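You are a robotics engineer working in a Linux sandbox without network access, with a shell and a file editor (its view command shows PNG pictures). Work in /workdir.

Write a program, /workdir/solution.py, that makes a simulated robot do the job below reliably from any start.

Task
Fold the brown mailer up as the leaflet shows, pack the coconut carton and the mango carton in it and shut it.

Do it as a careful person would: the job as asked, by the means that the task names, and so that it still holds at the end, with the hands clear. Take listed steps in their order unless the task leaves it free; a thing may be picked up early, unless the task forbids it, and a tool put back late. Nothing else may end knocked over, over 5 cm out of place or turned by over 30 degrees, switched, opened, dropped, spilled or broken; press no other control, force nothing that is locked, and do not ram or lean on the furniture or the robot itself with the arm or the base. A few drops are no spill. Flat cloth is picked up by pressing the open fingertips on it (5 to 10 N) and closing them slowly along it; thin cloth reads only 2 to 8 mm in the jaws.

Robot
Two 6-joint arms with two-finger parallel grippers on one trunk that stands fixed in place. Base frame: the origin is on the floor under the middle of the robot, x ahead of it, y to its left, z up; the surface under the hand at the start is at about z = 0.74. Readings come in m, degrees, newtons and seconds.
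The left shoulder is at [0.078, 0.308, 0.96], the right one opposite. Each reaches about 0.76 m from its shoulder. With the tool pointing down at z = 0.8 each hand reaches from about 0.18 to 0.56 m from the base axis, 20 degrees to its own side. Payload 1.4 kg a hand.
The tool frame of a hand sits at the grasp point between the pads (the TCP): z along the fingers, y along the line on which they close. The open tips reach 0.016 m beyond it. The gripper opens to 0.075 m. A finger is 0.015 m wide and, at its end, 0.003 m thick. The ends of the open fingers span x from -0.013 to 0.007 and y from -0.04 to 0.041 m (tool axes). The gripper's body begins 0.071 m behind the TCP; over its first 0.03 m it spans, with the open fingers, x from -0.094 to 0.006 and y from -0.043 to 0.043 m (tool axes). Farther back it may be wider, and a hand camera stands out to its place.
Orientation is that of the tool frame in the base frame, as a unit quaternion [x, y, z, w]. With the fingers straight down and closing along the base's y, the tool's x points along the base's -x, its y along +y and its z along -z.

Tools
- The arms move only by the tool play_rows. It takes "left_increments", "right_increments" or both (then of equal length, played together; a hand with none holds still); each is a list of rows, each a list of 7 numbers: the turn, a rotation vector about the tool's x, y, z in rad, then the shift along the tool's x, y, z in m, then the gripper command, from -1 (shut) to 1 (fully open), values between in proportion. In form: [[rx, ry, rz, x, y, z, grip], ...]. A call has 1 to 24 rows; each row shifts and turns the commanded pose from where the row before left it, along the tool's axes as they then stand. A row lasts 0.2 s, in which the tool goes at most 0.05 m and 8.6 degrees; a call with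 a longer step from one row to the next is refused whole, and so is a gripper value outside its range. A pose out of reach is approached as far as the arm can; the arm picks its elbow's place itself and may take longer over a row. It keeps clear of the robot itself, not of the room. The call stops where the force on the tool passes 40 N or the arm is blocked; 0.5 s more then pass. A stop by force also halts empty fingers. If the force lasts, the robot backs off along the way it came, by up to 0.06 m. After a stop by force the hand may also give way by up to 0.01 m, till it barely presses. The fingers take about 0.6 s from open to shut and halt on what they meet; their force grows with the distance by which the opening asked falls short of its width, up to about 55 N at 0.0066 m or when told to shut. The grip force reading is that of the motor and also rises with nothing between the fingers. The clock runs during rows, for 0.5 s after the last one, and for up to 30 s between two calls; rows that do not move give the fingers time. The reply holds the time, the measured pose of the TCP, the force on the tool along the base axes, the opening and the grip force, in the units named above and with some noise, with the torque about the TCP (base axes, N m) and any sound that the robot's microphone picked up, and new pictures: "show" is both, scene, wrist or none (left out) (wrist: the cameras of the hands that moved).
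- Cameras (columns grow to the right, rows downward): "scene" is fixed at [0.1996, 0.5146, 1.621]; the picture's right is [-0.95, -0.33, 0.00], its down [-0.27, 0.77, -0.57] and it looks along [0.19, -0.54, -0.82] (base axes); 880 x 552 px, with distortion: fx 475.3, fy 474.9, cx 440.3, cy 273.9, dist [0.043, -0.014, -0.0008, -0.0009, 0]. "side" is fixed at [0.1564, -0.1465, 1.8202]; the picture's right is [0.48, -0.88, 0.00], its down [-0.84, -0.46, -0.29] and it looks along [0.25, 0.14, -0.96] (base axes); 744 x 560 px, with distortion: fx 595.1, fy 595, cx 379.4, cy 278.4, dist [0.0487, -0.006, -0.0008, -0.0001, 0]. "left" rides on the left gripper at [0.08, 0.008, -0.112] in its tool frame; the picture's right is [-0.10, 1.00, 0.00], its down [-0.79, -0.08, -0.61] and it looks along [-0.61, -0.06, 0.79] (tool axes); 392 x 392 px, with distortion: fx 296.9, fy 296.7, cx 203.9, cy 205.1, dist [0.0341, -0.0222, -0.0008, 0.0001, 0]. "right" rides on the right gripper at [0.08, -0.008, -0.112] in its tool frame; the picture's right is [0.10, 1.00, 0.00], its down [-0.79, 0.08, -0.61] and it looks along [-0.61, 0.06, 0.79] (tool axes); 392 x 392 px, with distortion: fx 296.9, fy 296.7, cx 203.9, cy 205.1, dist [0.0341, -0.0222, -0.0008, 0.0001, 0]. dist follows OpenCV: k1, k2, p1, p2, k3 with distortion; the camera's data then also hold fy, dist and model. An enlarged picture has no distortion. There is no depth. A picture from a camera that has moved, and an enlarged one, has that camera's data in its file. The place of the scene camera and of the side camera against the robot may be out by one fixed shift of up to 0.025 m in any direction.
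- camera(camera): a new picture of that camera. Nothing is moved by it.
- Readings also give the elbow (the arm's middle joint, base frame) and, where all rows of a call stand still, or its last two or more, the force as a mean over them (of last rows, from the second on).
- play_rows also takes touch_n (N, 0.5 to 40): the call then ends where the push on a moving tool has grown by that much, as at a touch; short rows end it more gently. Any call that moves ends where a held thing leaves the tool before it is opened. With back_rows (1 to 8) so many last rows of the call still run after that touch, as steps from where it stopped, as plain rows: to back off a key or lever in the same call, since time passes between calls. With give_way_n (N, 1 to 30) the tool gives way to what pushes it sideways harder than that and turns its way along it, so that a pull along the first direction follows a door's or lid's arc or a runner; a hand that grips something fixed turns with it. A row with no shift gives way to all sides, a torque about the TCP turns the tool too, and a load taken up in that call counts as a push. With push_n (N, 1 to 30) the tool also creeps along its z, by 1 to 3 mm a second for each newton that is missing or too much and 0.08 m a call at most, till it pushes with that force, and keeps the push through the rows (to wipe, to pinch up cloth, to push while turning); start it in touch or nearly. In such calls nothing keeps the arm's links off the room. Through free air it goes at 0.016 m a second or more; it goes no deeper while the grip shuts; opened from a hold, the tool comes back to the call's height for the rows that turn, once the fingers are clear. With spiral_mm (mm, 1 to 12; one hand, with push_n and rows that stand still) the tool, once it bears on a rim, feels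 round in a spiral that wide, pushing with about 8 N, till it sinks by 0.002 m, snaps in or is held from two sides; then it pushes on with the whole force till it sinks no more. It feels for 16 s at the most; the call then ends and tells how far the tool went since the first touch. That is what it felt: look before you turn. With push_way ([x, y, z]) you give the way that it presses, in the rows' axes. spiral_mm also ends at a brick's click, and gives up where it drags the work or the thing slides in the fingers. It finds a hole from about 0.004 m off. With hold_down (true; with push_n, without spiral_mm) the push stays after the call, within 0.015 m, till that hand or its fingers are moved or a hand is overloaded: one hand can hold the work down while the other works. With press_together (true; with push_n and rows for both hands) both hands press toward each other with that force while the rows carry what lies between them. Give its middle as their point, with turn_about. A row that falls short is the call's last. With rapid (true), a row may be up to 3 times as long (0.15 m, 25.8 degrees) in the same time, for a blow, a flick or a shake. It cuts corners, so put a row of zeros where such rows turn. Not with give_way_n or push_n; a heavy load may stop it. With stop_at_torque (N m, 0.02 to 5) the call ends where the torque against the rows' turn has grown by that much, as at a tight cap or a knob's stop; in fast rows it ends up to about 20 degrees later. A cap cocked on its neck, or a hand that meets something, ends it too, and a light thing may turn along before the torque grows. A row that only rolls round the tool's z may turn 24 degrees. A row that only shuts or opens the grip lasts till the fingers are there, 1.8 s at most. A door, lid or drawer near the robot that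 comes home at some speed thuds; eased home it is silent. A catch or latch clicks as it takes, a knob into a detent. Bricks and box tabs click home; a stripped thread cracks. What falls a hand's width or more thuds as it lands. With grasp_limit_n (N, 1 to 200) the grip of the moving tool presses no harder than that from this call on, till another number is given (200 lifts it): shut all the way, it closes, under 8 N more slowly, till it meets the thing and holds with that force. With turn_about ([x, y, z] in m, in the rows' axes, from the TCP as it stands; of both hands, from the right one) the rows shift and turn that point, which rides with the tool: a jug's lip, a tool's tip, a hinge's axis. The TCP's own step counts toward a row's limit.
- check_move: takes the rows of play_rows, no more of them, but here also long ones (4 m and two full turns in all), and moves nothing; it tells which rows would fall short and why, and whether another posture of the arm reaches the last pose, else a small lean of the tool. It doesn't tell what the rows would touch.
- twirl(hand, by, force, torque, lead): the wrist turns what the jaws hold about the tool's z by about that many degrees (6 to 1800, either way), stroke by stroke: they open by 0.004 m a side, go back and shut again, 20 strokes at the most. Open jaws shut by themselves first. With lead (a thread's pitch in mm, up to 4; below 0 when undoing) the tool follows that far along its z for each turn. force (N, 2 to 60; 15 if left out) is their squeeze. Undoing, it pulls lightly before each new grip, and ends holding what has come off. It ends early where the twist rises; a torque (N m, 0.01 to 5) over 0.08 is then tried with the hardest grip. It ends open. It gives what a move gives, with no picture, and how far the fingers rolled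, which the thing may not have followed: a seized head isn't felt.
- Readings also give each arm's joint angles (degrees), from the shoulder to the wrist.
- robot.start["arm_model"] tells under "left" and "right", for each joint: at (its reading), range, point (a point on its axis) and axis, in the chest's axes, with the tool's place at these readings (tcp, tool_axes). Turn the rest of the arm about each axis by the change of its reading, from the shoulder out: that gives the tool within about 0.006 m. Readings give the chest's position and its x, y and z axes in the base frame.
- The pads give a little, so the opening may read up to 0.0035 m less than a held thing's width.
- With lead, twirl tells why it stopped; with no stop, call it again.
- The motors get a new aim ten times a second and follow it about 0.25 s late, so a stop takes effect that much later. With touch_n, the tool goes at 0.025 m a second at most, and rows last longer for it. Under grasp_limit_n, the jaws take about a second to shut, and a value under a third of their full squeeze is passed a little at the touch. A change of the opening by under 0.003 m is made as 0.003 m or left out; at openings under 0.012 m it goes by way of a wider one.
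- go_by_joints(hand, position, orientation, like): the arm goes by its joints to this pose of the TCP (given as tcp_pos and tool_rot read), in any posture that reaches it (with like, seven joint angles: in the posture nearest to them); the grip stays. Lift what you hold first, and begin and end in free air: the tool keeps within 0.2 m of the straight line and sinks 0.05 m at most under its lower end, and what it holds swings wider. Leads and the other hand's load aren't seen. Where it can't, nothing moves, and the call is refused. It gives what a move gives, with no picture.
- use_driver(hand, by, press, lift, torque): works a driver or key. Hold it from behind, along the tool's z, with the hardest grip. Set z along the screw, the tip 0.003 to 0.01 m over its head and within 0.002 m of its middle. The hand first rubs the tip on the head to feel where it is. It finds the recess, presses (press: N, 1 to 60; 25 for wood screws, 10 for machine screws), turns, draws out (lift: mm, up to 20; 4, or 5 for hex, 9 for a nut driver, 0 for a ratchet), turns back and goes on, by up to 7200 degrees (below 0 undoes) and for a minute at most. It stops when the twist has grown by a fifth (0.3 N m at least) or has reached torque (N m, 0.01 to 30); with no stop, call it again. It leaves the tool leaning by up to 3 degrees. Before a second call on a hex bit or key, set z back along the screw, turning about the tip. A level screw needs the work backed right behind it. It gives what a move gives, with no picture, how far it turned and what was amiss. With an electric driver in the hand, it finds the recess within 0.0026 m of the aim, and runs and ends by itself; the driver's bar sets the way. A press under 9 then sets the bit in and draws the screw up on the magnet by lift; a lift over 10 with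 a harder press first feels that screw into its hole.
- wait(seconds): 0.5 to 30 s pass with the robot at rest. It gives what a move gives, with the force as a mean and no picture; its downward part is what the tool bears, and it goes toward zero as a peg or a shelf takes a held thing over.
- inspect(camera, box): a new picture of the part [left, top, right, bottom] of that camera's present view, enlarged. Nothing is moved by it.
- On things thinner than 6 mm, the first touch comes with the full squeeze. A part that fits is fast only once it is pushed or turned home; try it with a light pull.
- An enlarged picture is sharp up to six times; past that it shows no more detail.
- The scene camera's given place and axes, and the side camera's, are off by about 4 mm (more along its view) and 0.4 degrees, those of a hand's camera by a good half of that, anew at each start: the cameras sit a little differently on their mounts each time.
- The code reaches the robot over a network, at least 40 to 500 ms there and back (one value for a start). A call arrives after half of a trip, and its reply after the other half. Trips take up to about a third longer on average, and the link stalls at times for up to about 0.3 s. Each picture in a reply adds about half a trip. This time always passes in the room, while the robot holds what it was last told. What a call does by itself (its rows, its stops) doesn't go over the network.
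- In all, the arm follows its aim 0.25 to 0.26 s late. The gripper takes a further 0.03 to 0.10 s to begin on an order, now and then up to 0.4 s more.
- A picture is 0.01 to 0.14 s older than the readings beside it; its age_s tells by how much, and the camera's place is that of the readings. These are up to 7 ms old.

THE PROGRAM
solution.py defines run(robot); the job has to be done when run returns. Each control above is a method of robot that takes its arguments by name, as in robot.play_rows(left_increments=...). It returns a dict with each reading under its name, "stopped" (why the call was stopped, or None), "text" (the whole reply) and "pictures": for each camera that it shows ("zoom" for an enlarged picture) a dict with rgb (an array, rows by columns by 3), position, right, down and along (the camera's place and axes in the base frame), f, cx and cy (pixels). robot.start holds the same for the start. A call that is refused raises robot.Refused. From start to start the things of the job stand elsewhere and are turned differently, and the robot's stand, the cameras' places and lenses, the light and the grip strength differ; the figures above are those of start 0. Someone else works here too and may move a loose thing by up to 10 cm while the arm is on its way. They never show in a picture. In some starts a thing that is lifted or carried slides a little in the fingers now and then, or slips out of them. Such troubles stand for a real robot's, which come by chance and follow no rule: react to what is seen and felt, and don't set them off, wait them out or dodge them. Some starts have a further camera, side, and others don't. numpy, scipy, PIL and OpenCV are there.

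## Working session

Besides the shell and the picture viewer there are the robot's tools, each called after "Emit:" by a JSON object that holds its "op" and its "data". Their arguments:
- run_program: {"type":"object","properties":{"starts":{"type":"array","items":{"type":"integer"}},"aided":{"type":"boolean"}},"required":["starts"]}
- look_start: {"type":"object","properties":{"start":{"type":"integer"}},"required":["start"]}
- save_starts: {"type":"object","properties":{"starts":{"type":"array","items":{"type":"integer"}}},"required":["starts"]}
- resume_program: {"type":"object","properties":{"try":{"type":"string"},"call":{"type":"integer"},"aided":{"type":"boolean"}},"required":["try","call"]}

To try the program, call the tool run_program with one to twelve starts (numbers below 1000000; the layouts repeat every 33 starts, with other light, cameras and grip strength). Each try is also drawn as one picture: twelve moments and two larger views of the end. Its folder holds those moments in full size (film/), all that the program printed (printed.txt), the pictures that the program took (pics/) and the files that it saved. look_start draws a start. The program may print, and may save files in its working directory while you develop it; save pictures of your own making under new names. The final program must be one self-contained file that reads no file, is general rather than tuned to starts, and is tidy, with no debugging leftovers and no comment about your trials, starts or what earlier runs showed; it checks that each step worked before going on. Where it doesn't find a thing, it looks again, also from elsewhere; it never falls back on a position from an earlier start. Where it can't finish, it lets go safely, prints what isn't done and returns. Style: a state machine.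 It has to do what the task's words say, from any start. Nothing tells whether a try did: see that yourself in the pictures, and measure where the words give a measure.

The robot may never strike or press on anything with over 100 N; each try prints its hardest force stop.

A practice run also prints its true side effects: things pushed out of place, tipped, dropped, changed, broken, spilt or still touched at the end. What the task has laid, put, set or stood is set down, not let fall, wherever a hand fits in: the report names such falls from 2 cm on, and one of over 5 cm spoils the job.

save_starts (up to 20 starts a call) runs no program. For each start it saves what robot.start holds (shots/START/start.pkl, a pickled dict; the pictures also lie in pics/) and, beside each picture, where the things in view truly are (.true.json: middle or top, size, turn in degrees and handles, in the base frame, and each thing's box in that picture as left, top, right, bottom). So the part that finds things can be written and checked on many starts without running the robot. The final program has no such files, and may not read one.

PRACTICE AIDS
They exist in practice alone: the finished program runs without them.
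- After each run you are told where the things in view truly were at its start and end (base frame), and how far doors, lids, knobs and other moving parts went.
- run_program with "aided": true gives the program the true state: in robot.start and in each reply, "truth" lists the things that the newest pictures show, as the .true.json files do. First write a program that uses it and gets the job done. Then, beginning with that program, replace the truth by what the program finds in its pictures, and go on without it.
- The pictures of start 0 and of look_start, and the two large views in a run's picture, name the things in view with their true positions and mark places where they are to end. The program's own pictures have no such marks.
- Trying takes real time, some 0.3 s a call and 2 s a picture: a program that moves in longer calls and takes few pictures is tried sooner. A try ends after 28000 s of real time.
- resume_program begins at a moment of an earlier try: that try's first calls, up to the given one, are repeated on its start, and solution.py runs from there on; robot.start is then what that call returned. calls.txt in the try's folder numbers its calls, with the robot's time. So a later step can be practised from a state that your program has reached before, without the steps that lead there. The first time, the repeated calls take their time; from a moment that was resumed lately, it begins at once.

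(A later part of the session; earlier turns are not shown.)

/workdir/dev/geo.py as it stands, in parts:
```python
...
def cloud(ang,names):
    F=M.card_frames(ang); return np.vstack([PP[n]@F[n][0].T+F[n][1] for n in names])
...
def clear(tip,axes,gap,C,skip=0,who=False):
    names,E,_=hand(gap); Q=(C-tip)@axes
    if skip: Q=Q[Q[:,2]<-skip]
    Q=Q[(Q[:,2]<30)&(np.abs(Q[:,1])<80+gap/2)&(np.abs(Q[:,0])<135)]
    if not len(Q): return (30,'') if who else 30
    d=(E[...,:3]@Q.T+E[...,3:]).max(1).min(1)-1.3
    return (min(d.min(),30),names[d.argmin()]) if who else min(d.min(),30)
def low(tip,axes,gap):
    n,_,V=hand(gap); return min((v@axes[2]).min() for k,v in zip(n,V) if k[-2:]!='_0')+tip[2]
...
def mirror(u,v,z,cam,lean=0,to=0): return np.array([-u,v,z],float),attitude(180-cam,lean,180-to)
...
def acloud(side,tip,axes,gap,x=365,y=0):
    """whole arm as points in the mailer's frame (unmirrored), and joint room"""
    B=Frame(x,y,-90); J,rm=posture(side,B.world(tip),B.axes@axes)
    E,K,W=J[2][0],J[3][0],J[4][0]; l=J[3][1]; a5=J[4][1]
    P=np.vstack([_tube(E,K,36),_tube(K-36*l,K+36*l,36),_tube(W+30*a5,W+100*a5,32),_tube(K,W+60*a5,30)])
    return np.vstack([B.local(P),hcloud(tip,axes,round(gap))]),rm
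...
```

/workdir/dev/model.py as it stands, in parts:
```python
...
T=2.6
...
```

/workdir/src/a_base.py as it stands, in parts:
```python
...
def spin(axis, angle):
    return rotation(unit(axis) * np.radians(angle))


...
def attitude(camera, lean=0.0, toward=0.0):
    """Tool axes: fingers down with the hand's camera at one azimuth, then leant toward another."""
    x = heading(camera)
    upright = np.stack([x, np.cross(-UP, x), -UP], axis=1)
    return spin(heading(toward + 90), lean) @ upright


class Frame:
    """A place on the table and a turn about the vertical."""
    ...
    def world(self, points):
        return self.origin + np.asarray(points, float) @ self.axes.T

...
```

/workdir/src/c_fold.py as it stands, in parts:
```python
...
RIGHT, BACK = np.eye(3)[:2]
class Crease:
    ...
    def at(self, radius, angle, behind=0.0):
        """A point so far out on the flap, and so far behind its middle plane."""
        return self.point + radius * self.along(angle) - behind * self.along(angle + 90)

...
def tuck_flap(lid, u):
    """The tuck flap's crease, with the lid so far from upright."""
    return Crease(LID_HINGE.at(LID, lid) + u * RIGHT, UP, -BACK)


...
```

```bash
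cd /workdir && cat > /tmp/g4.py <<'E'
exec(open('/workdir/dev/geo.py').read())
BOX=dict(front=90,back=90,outR=90,outL=90,topR=90,topL=90,inR=90,inL=90,feR=90,feL=90,beR=90,beL=90)
B=Frame(378,0,-90)
def slab(P):
    W=B.world(P); return np.linalg.norm(np.maximum(0,np.c_[W[:,0]-165,W[:,2]-130]),axis=1).min()
print('holder')
for lean in (35,45,55):
  for u,z in ((40,45),(50,45),(30,42)):
    tip,A=np.array([u,-56.5,z]),attitude(0,lean,0)
    P,rm=acloud(1,tip,A,30,378)
    print(lean,u,z,'room %d slab %d'%(rm,slab(P)),[clear(tip,A,g,cloud(dict(BOX,wR=92,lid=l),['topR','inR','wR','lid'])).round() for g,l in((30,0),(3,0),(3,15))], 'low',low(tip,A,30).round())
hp=mirror(45,-56.5,45,0,45,0); H,rm=acloud(-1,*hp,3,378); T=cKDTree(H)
print('fork')
for lean in (50,60,70):
    out=[]
    for u,v,g in ((116,78+28,56),(120,56+28,56),(100,20+28,56),(66,20+28,56),(36,45,27)):
        A=attitude(0,lean,0); tip=np.array([u,v,124.])
        P,rm=acloud(1,tip,A,g,378)
        out.append('%3d/%3d/%3d'%(rm,min(99,T.query(P)[0].min()),clear(tip,A,g,cloud(BOX,['topR','outR']))))
    print(lean,out)
print('tuck')
for side_lean in (20,30,40):
  for u in (10,25,40):
    for L,Tk in ((-28,110),):
        out=[]
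        for t,r in ((0,75),(0,24),(.5,24),(.8,24),(1,24)):
            f=tuck_flap(L*t,u); a=(L+Tk)*t
            A=spin(RIGHT,a)@attitude(0,side_lean,0)
            tip=f.at(24,a)-A[:,2]*(r-24)
            P,rm=acloud(1,tip,A,4,378)
            C=cloud(dict(BOX,lid=L*t,tuck=Tk*t,wR=92,wL=92),['wR','wL'])
            out.append('%3d/%3d/%3d'%(rm,min(99,T.query(P)[0].min()),clear(tip,A,4,C)))
        print(side_lean,u,L,Tk,out)
print('chain')
for lean,to in ((20,300),(35,280),(45,290)):
    out=[]
    for L,Tk in ((-7,60),(20,62),(45,70),(52,90),(58,115),(68,108)):
        A=attitude(0,lean,to); tip=tuck_flap(L,5).at(35,L+Tk,1.5)
        P,rm=acloud(1,tip,A,0,378)
        C=cloud(dict(BOX,lid=L,tuck=Tk,wR=92,wL=92),['tuck','lid','front'])
        out.append('%3d/%3d/%3d/%3d'%(rm,min(99,T.query(P)[0].min()),clear(tip,A,0,C,10),slab(P)))
    print(lean,to,out)
E
python /tmp/g4.py
```

```text
holder
35 40 45 room 47 slab 110 [np.float64(11.0), np.float64(11.0), np.float64(-9.0)] low 48.0
35 50 45 room 46 slab 110 [np.float64(11.0), np.float64(11.0), np.float64(-9.0)] low 48.0
35 30 42 room 49 slab 110 [np.float64(11.0), np.float64(11.0), np.float64(-9.0)] low 45.0
45 40 45 room 41 slab 110 [np.float64(11.0), np.float64(11.0), np.float64(-9.0)] low 46.0
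45 50 45 room 40 slab 110 [np.float64(4.0), np.float64(4.0), np.float64(-6.0)] low 46.0
45 30 42 room 42 slab 110 [np.float64(11.0), np.float64(11.0), np.float64(-9.0)] low 43.0
55 40 45 room 35 slab 110 [np.float64(3.0), np.float64(3.0), np.float64(-6.0)] low 31.0
55 50 45 room 34 slab 110 [np.float64(-2.0), np.float64(-2.0), np.float64(-2.0)] low 31.0
55 30 42 room 36 slab 110 [np.float64(6.0), np.float64(6.0), np.float64(-9.0)] low 28.0
fork
50 [' 38/ 99/ 30', ' 38/ 99/ 30', ' 39/ 99/ 30', ' 41/ 99/ 30', ' 43/ 77/ 30']
60 [' 28/ 99/ 30', ' 28/ 99/ 30', ' 29/ 99/ 30', ' 31/ 99/ 30', ' 33/ 83/ 30']
70 [' 18/ 99/ 30', ' 18/ 99/ 30', ' 19/ 99/ 30', ' 21/ 99/ 30', ' 23/ 86/ 30']
tuck
20 10 -28 110 ['  1/ 88/ 30', ' 14/ 46/ 30', ' 61/ 17/ 30', ' 44/  2/ 30', ' 15/  0/ 30']
20 25 -28 110 ['  3/ 98/ 30', ' 15/ 56/ 30', ' 60/ 30/ 30', ' 41/  6/ 30', ' 13/  1/ 27']
20 40 -28 110 ['  4/ 99/ 30', ' 17/ 65/ 30', ' 58/ 44/ 30', ' 38/ 16/ 19', ' 11/  7/ 13']
30 10 -28 110 [' 16/ 99/ 30', ' 26/ 63/ 30', ' 57/ 36/ 30', ' 38/ 11/ 30', ' 10/  0/ 29']
30 25 -28 110 [' 16/ 99/ 30', ' 26/ 73/ 30', ' 55/ 50/ 30', ' 36/ 21/ 25', '  8/  7/ 16']
30 40 -28 110 [' 16/ 99/ 30', ' 26/ 84/ 30', ' 53/ 64/ 29', ' 33/ 32/ 12', '  6/ 20/  4']
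40 10 -28 110 [' 27/ 99/ 30', ' 37/ 76/ 30', ' 51/ 56/ 30', ' 34/ 27/ 26', '  6/  8/ 15']
40 25 -28 110 [' 26/ 99/ 30', ' 37/ 89/ 30', ' 49/ 70/ 30', ' 32/ 38/ 15', '  5/ 23/  4']
40 40 -28 110 [' 25/ 99/ 30', ' 36/ 99/ 30', ' 48/ 84/ 26', ' 30/ 50/  5', '  3/ 38/ -3']
chain
20 300 [' 31/  4/  3/226', ' 40/  9/ 13/165', ' 50/  1/ 30/108', ' 55/  1/ 12/ 99', ' 59/  0/  1/103', ' 62/  0/  0/ 92']
35 280 [' 50/  2/  0/201', ' 54/  6/  9/141', ' 60/  0/ 30/ 84', ' 60/  0/ 26/ 71', ' 59/  0/  4/ 72', ' 57/  0/  4/ 60']
45 290 [' 66/ 12/ -2/185', ' 56/ 19/  3/127', ' 47/  1/ 13/ 68', ' 45/  1/ 24/ 55', ' 45/  0/  7/ 58', ' 43/  0/  6/ 45']
```

```bash
cd /workdir; ls; ls dev src; wc -l src/*.py dev/*.py; cat src/a_base.py
```

```text
dev
pics
runs
shots
solution.py
src
start0
dev:
build.py
dry.py
geo.py
harness.py
last.sh
lib0.py
model.py
sheet.py
util.py
wfit.py

src:
a_base.py
b_see.py
c_fold.py
d_job.py
  374 src/a_base.py
  200 src/b_see.py
  138 src/c_fold.py
  323 src/d_job.py
    8 dev/build.py
   52 dev/dry.py
   89 dev/geo.py
  138 dev/harness.py
  104 dev/lib0.py
  110 dev/model.py
   12 dev/sheet.py
   18 dev/util.py
   69 dev/wfit.py
 1635 total
"""Fold a roll-end mailer from its flat blank, pack two cartons in it and shut it.

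Lengths are in mm and angles in degrees. "World" is the base frame with z counted
from the table top. The mailer's own frame has u to its right, v toward its lid, z up.
"""
from typing import NamedTuple

import cv2
import numpy as np
from scipy.ndimage import map_coordinates
from scipy.optimize import least_squares
from scipy.spatial.transform import Rotation

TABLE = np.array([0.0, 0.0, 740.0])
UP = np.array([0.0, 0.0, 1.0])
FINGER = 16.0           # fingertips beyond the TCP
OPEN = 75.0             # widest opening of the jaws


class Failed(Exception):
    """A step could not be done."""


# ---------------------------------------------------------------- geometry

def sind(a):
    return np.sin(np.radians(a))


def cosd(a):
    return np.cos(np.radians(a))


def wrap(a):
    return (a + 180.0) % 360.0 - 180.0


def unit(v):
    v = np.asarray(v, float)
    return v / np.linalg.norm(v)


def rotation(vector):
    return Rotation.from_rotvec(vector).as_matrix()


def rotvec(matrix):
    return Rotation.from_matrix(matrix).as_rotvec()


def spin(axis, angle):
    return rotation(unit(axis) * np.radians(angle))


def heading(azimuth):
    return np.array([cosd(azimuth), sind(azimuth), 0.0])


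def attitude(camera, lean=0.0, toward=0.0):
    """Tool axes: fingers down with the hand's camera at one azimuth, then leant toward another."""
    x = heading(camera)
    upright = np.stack([x, np.cross(-UP, x), -UP], axis=1)
    return spin(heading(toward + 90), lean) @ upright


class Frame:
    """A place on the table and a turn about the vertical."""

    def __init__(self, x, y, yaw):
        self.x, self.y, self.yaw = float(x), float(y), float(wrap(yaw))
        self.origin = np.array([self.x, self.y, 0.0])
        self.axes = spin(UP, yaw)

    def world(self, points):
        return self.origin + np.asarray(points, float) @ self.axes.T

    def local(self, points):
        return (np.asarray(points, float) - self.origin) @ self.axes


# ---------------------------------------------------------------- arms

JOINT_RANGE = np.array([[-148, 173], [-88, 118], [2, 175], [-88, 88], [2, 178], [-118, 118]], float)
JOINT_FRICTION = np.radians([0.1, 0.2, 0.15, 0.5, 0.35, 0.5])
JOINT_STIFFNESS = np.array([350, 500, 500, 17, 11, 8.0])    # N m per rad
STIFFNESS = 1.8         # N per mm that a hand is commanded into the table
LINK_MASS = (1.0, 0.9, 0.45, 0.35, 0.7)
LENS = np.array([80.0, 0.0, -128.0])    # hand camera from the fingertips, tool axes
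# Spread of the unknowns in an arm's error model: joint offsets, sag of four joints under
# their load, shift and tilt of the arm's mount, turn and shift of the camera's mount.
ARM_SPREAD = np.array([0.05] * 6 + [0.002, 0.002, 0.015, 0.02] + [10, 6, 5] + [0.012] * 2
                      + [0.006] * 3 + [2.0] * 3)
ARM_TERMS = 15
WEIGHTS = np.array([200, 200, 200, 1, 1, 1])    # of a pose's turn against its shift


def posture(side, tip, axes):
    """The joints (point, axis) of an arm that holds this pose, and its room to the nearest limit."""
    upper, fore = 264.0, 252.2
    base = np.array([60.0, -300.0 * side, 220.0])
    along = axes[:, 2]
    wrist = tip - axes @ [44.0, 0.0, 165.7 + FINGER]
    azimuth = np.degrees(np.arctan2(*(wrist - base)[1::-1]))
    out, across = heading(azimuth), heading(azimuth + 90)

    def ray(angle):
        return out * sind(angle) + UP * cosd(angle)

    pitch = np.degrees(np.arctan2(along @ out, along[2])) % 360
    zero_x = np.cross(across, ray(pitch))
    roll = np.degrees(np.arctan2(axes[:, 0] @ np.cross(along, zero_x), axes[:, 0] @ zero_x))
    shoulder, knuckle = base + 20 * out, wrist - 74 * ray(pitch)
    span = knuckle - shoulder
    reach = np.linalg.norm(span)
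    bend = np.degrees(np.arccos(np.clip((reach ** 2 - upper ** 2 - fore ** 2) / (2 * upper * fore), -1, 1)))
    lift = np.degrees(np.arctan2(span @ out, span[2]) - np.arctan2(fore * sind(bend), upper + fore * cosd(bend)))
    angles = np.array([azimuth * side, lift, bend + 13.8, pitch - lift - bend - 13.8,
                       np.degrees(np.arccos(np.clip(along @ across, -1, 1))), roll])
    room = min((angles - JOINT_RANGE[:, 0]).min(), (JOINT_RANGE[:, 1] - angles).min(),
               (upper + fore - reach) / 2)
    joints = [(base, UP), (shoulder, across), (shoulder + upper * ray(lift), across),
              (knuckle, across), (wrist, ray(pitch - 90)), (wrist, along)]
    return joints, room


def error_terms(side, tip, axes):
    """How each unknown of the error model turns (rad) and shifts the hand at its fingertips."""
    joints, _ = posture(side, tip, axes)

    def twist(point, axis):
        return np.r_[axis, np.cross(axis, tip - point)]

    points = [point for point, _ in joints[1:5]]
    centres = [(a + b) / 2 for a, b in zip(points, points[1:])] + [points[3], points[3] + 70 * axes[:, 2]]
    terms = [twist(*joint) for joint in joints]
    for j in range(1, 5):
        point, axis = joints[j]
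        load = sum(np.cross(c - point, -9.8e-3 * m * UP) @ axis
                   for m, c in list(zip(LINK_MASS, centres))[j - 1:])
        terms.append(terms[j] * load)
    terms += [np.r_[0, 0, 0, e] for e in np.eye(3)]
    terms += [twist(joints[0][0], e) for e in np.eye(3)[:2]]
    terms += [twist(tip + axes @ LENS, e) for e in axes.T]
    terms += [np.r_[0, 0, 0, e] for e in axes.T]
    return np.array(terms).T


def joint_steps(side, pose, change):
    """The joints' turns that make a small change of a pose; damped, for an arm near full stretch."""
    joints = WEIGHTS[:, None] * error_terms(side, *pose)[:, :6]
    return np.linalg.solve(joints.T @ joints + 50 * np.eye(6), joints.T @ (WEIGHTS * change))


def difference(pose, other):
    """The turn (rad) and shift that take one pose (tip, axes) to another."""
    return np.r_[rotvec(other[1] @ pose[1].T), other[0] - pose[0]]


def displaced(pose, change):
    return pose[0] + change[3:], rotation(change[:3]) @ pose[1]


class Pose(NamedTuple):
    """A hand's fingertips, axes and opening, and how far the load that it exerts bends each joint."""
    tip: np.ndarray
    axes: np.ndarray
    opening: float = 0.0
    strain: np.ndarray = np.zeros(6)

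    def moved(self, by):
        return self._replace(tip=self.tip + by)


class Link:
    """The robot and its latest readings."""

    def __init__(self, robot):
        self.robot = robot
        self.readings = dict(robot.start)
        self.clicks = 0

    def call(self, name, **arguments):
        reply = getattr(self.robot, name)(**arguments)
        self.readings.update(reply)
        self.clicks += sum(line.count("click") for line in reply["text"].splitlines() if line.startswith("heard"))
        return reply

    def play(self, rows, **options):
        """Plays each arm's rows together; tells why they were stopped, if they were."""
        for first in range(0, len(next(iter(rows.values()))), 24):
            reply = self.call("play_rows", **options,
                              **{arm.name + "_increments": each[first:first + 24] for arm, each in rows.items()})
            if reply["stopped"] or any(arm.name + " hand out of reach" in reply["text"] for arm in rows):
                for arm in rows:
                    arm.stay()
                return reply["stopped"] or "out of reach"
        return None

    def together(self, ways, step, **options):
        """Takes both arms through their poses in step; where card only slides between the jaws, they go on."""
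        for _ in range(4):
            rows = {arm: [] for arm in ways}
            for poses in zip(*ways.values()):
                count = max(arm.row_count(pose, step) for arm, pose in zip(ways, poses))
                for arm, pose in zip(ways, poses):
                    rows[arm] += arm.rows([pose], step, count)
            stop = self.play(rows, **options)
            if not stop or "left the tool" not in stop:
                break
            arm, way = next(iter(ways.items()))
            done = int(np.argmin([np.linalg.norm(difference(pose, arm.pose()) * WEIGHTS) for pose in way]))
            ways = {arm: way[done:] for arm, way in ways.items()}
        return stop


class Arm:
    """One arm, moved by the true place of the point between its fingertips.

    The aim is the pose that it should read. The pose sent leads the aim by what each soft
    joint loses: a steady part, learnt in free air, its friction, and its strain under a load."""

    def __init__(self, link, name):
        self.link, self.name = link, name
        self.side = 1 if name == "right" else -1
        self.model = np.zeros(len(ARM_SPREAD))
        self.steady, self.friction, self.strain = np.zeros((3, 6))
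        self.aim = self.sent = self.reading()
        self.opening = self.gap()

    def reading(self):
        axes = Rotation.from_quat(self.link.readings[self.name + "_tool_rot"]).as_matrix()
        tcp = np.array(self.link.readings[self.name + "_tcp_pos"]) * 1000 - TABLE
        return tcp + FINGER * axes[:, 2], axes

    def gap(self):
        return self.link.readings[self.name + "_finger_gap"] * 1000

    def force(self):
        return np.array(self.link.readings[self.name + "_contact_force"])

    def error(self, pose):
        return error_terms(self.side, *pose[:2])[:, :ARM_TERMS] @ self.model[:ARM_TERMS]

    def as_read(self, pose):
        read = pose
        for _ in range(4):
            read = displaced(pose, -self.error(read))
        return read

    def pose(self):
        return Pose(*displaced(self.reading(), self.error(self.reading())), self.gap())

    def target(self):
        return Pose(*displaced(self.aim, self.error(self.aim)), self.opening)

    def exerting(self, pose, force, at=(0.0, 0.0, 0.0)):
        """The pose with a force exerted at a point of the hand, given in its axes from the fingertips."""
        wrench = np.r_[np.cross(pose.axes @ at, force), force] / 1000
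        return pose._replace(strain=wrench @ error_terms(self.side, *pose[:2])[:, :6] / JOINT_STIFFNESS)

    def room(self, pose):
        return posture(self.side, *self.as_read(pose))[1]

    def stay(self):
        """Takes the pose where the arm has stopped as its aim."""
        self.aim = self.sent = self.reading()
        self.steady = -self.friction - self.strain

    def stay_on_line(self, aim, sent, way, beyond=0.0):
        """The robot has ended a move along a line by itself, with its command so far beyond the hand."""
        tip = self.reading()[0]
        self.aim = aim[0] + way * ((tip - aim[0]) @ way), aim[1]
        self.sent = sent[0] + way * ((tip - sent[0]) @ way + beyond), sent[1]
        self.steady = joint_steps(self.side, self.aim, difference(self.aim, self.sent)) - self.friction - self.strain

    def lead(self, step):
        self.friction = np.clip(self.friction + 6 * step, -JOINT_FRICTION, JOINT_FRICTION)

    def miss(self):
        return np.linalg.norm(self.reading()[0] - self.aim[0])

    def correction(self, most):
        """The joints' turns that take the hand toward its aim, by so many mm at most."""
        step = joint_steps(self.side, self.aim, difference(self.reading(), self.aim))
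        step *= min(0.85, most / (self.miss() + 1e-6))
        self.lead(step)
        return step

    def learn(self, most=25.0):
        self.steady = self.steady + self.correction(most)

    def row(self, aim):
        joints = error_terms(self.side, *aim)[:, :6]
        self.lead(joint_steps(self.side, aim, difference(self.aim, aim)))
        change = difference(self.sent, displaced(aim, joints @ (self.steady + self.friction + self.strain)))
        change /= max(1.0, np.linalg.norm(change[:3]) / 0.145, np.linalg.norm(change[3:]) / 47)
        (tip, axes), (next_tip, next_axes) = self.sent, displaced(self.sent, change)
        self.aim, self.sent = aim, (next_tip, next_axes)
        shift = axes.T @ (next_tip - tip - FINGER * (next_axes[:, 2] - axes[:, 2])) / 1000
        grip = np.clip(2 * self.opening / OPEN - 1, -1, 1)
        return [float(value) for value in (*rotvec(axes.T @ next_axes), *shift, grip)]

    def row_count(self, pose, step):
        change, bend = difference(self.target(), pose), pose.strain - self.strain
        size = max(np.linalg.norm(change[3:]) / step, np.linalg.norm(change[:3]) / 0.12,
                   np.abs(bend * [600, 600, 400, 200, 150, 50]).max() / step)
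        return int(size + 0.999) or 1

    def rows(self, way, step, count=None):
        """Rows through the poses of a way, at most step mm each."""
        rows = []
        for pose in way:
            last, parts = self.target()._replace(strain=self.strain), count or self.row_count(pose, step)
            for share in np.arange(1, parts + 1) / parts:
                self.opening = last.opening + share * (pose.opening - last.opening)
                self.strain = last.strain + share * (pose.strain - last.strain)
                rows.append(self.row(self.as_read(displaced(last, share * difference(last, pose)))))
        return rows

    def rest_rows(self, count):
        return [self.row(self.aim) for _ in range(count)]

    def play(self, rows, **options):
        return self.link.play({self: rows}, **options)

    def follow(self, way, step=30.0, rest=0, **options):
        return self.link.together({self: way + way[-1:] * rest}, step, **options)

    def stroke(self, way, parts, step=8.0, **options):
        """Follows a way against a flap, and between its parts makes up for what the hand falls behind."""
        behind = np.zeros(6)
        for part in np.array_split(np.arange(len(way)), parts):
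            if part[0]:
                behind = behind + self.correction(6.0)
            self.follow([way[k]._replace(strain=way[k].strain + behind) for k in part], step, **options)

    def move(self, tip=None, axes=None, opening=None, **options):
        now = self.target()
        return self.follow([Pose(now.tip if tip is None else np.asarray(tip, float),
                                 now.axes if axes is None else axes,
                                 now.opening if opening is None else opening)], **options)

    def shift(self, by, **options):
        return self.move(self.target().tip + by, **options)

    def grip(self, opening, rest=3, **options):
        """Moves the fingers alone."""
        return self.follow([self.target()._replace(opening=opening, strain=self.strain)], rest=rest, **options)

    def settle(self, within=1.2):
        """Corrects a small miss; a larger one that stays means that something is in the way."""
        steady = self.steady.copy()
        for _ in range(3):
            if self.miss() < within and np.linalg.norm(difference(self.reading(), self.aim)[:3]) < 0.015:
                return
            self.learn(4.0)
            self.play(self.rest_rows(2))
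        if self.miss() > 5:
            self.steady = steady
            raise Failed(f"something is in the {self.name} hand's way")

    def touch(self, by, force=4.0):
        """Goes slowly by so much, or until it meets something."""
        aim, sent = self.aim, self.sent
        met = self.shift(by, step=5.0, touch_n=force)
        if met:
            self.stay_on_line(aim, sent, unit(by))
        return bool(met)

    def hold_down(self, force):
        steady = self.steady
        self.play(self.rest_rows(5), push_n=force, hold_down=True, push_way=(-self.sent[1][2]).tolist())
        self.stay_on_line(self.aim, self.sent, -UP, force / STIFFNESS)
        self.steady, self.strain = steady, self.strain + self.steady - steady
```

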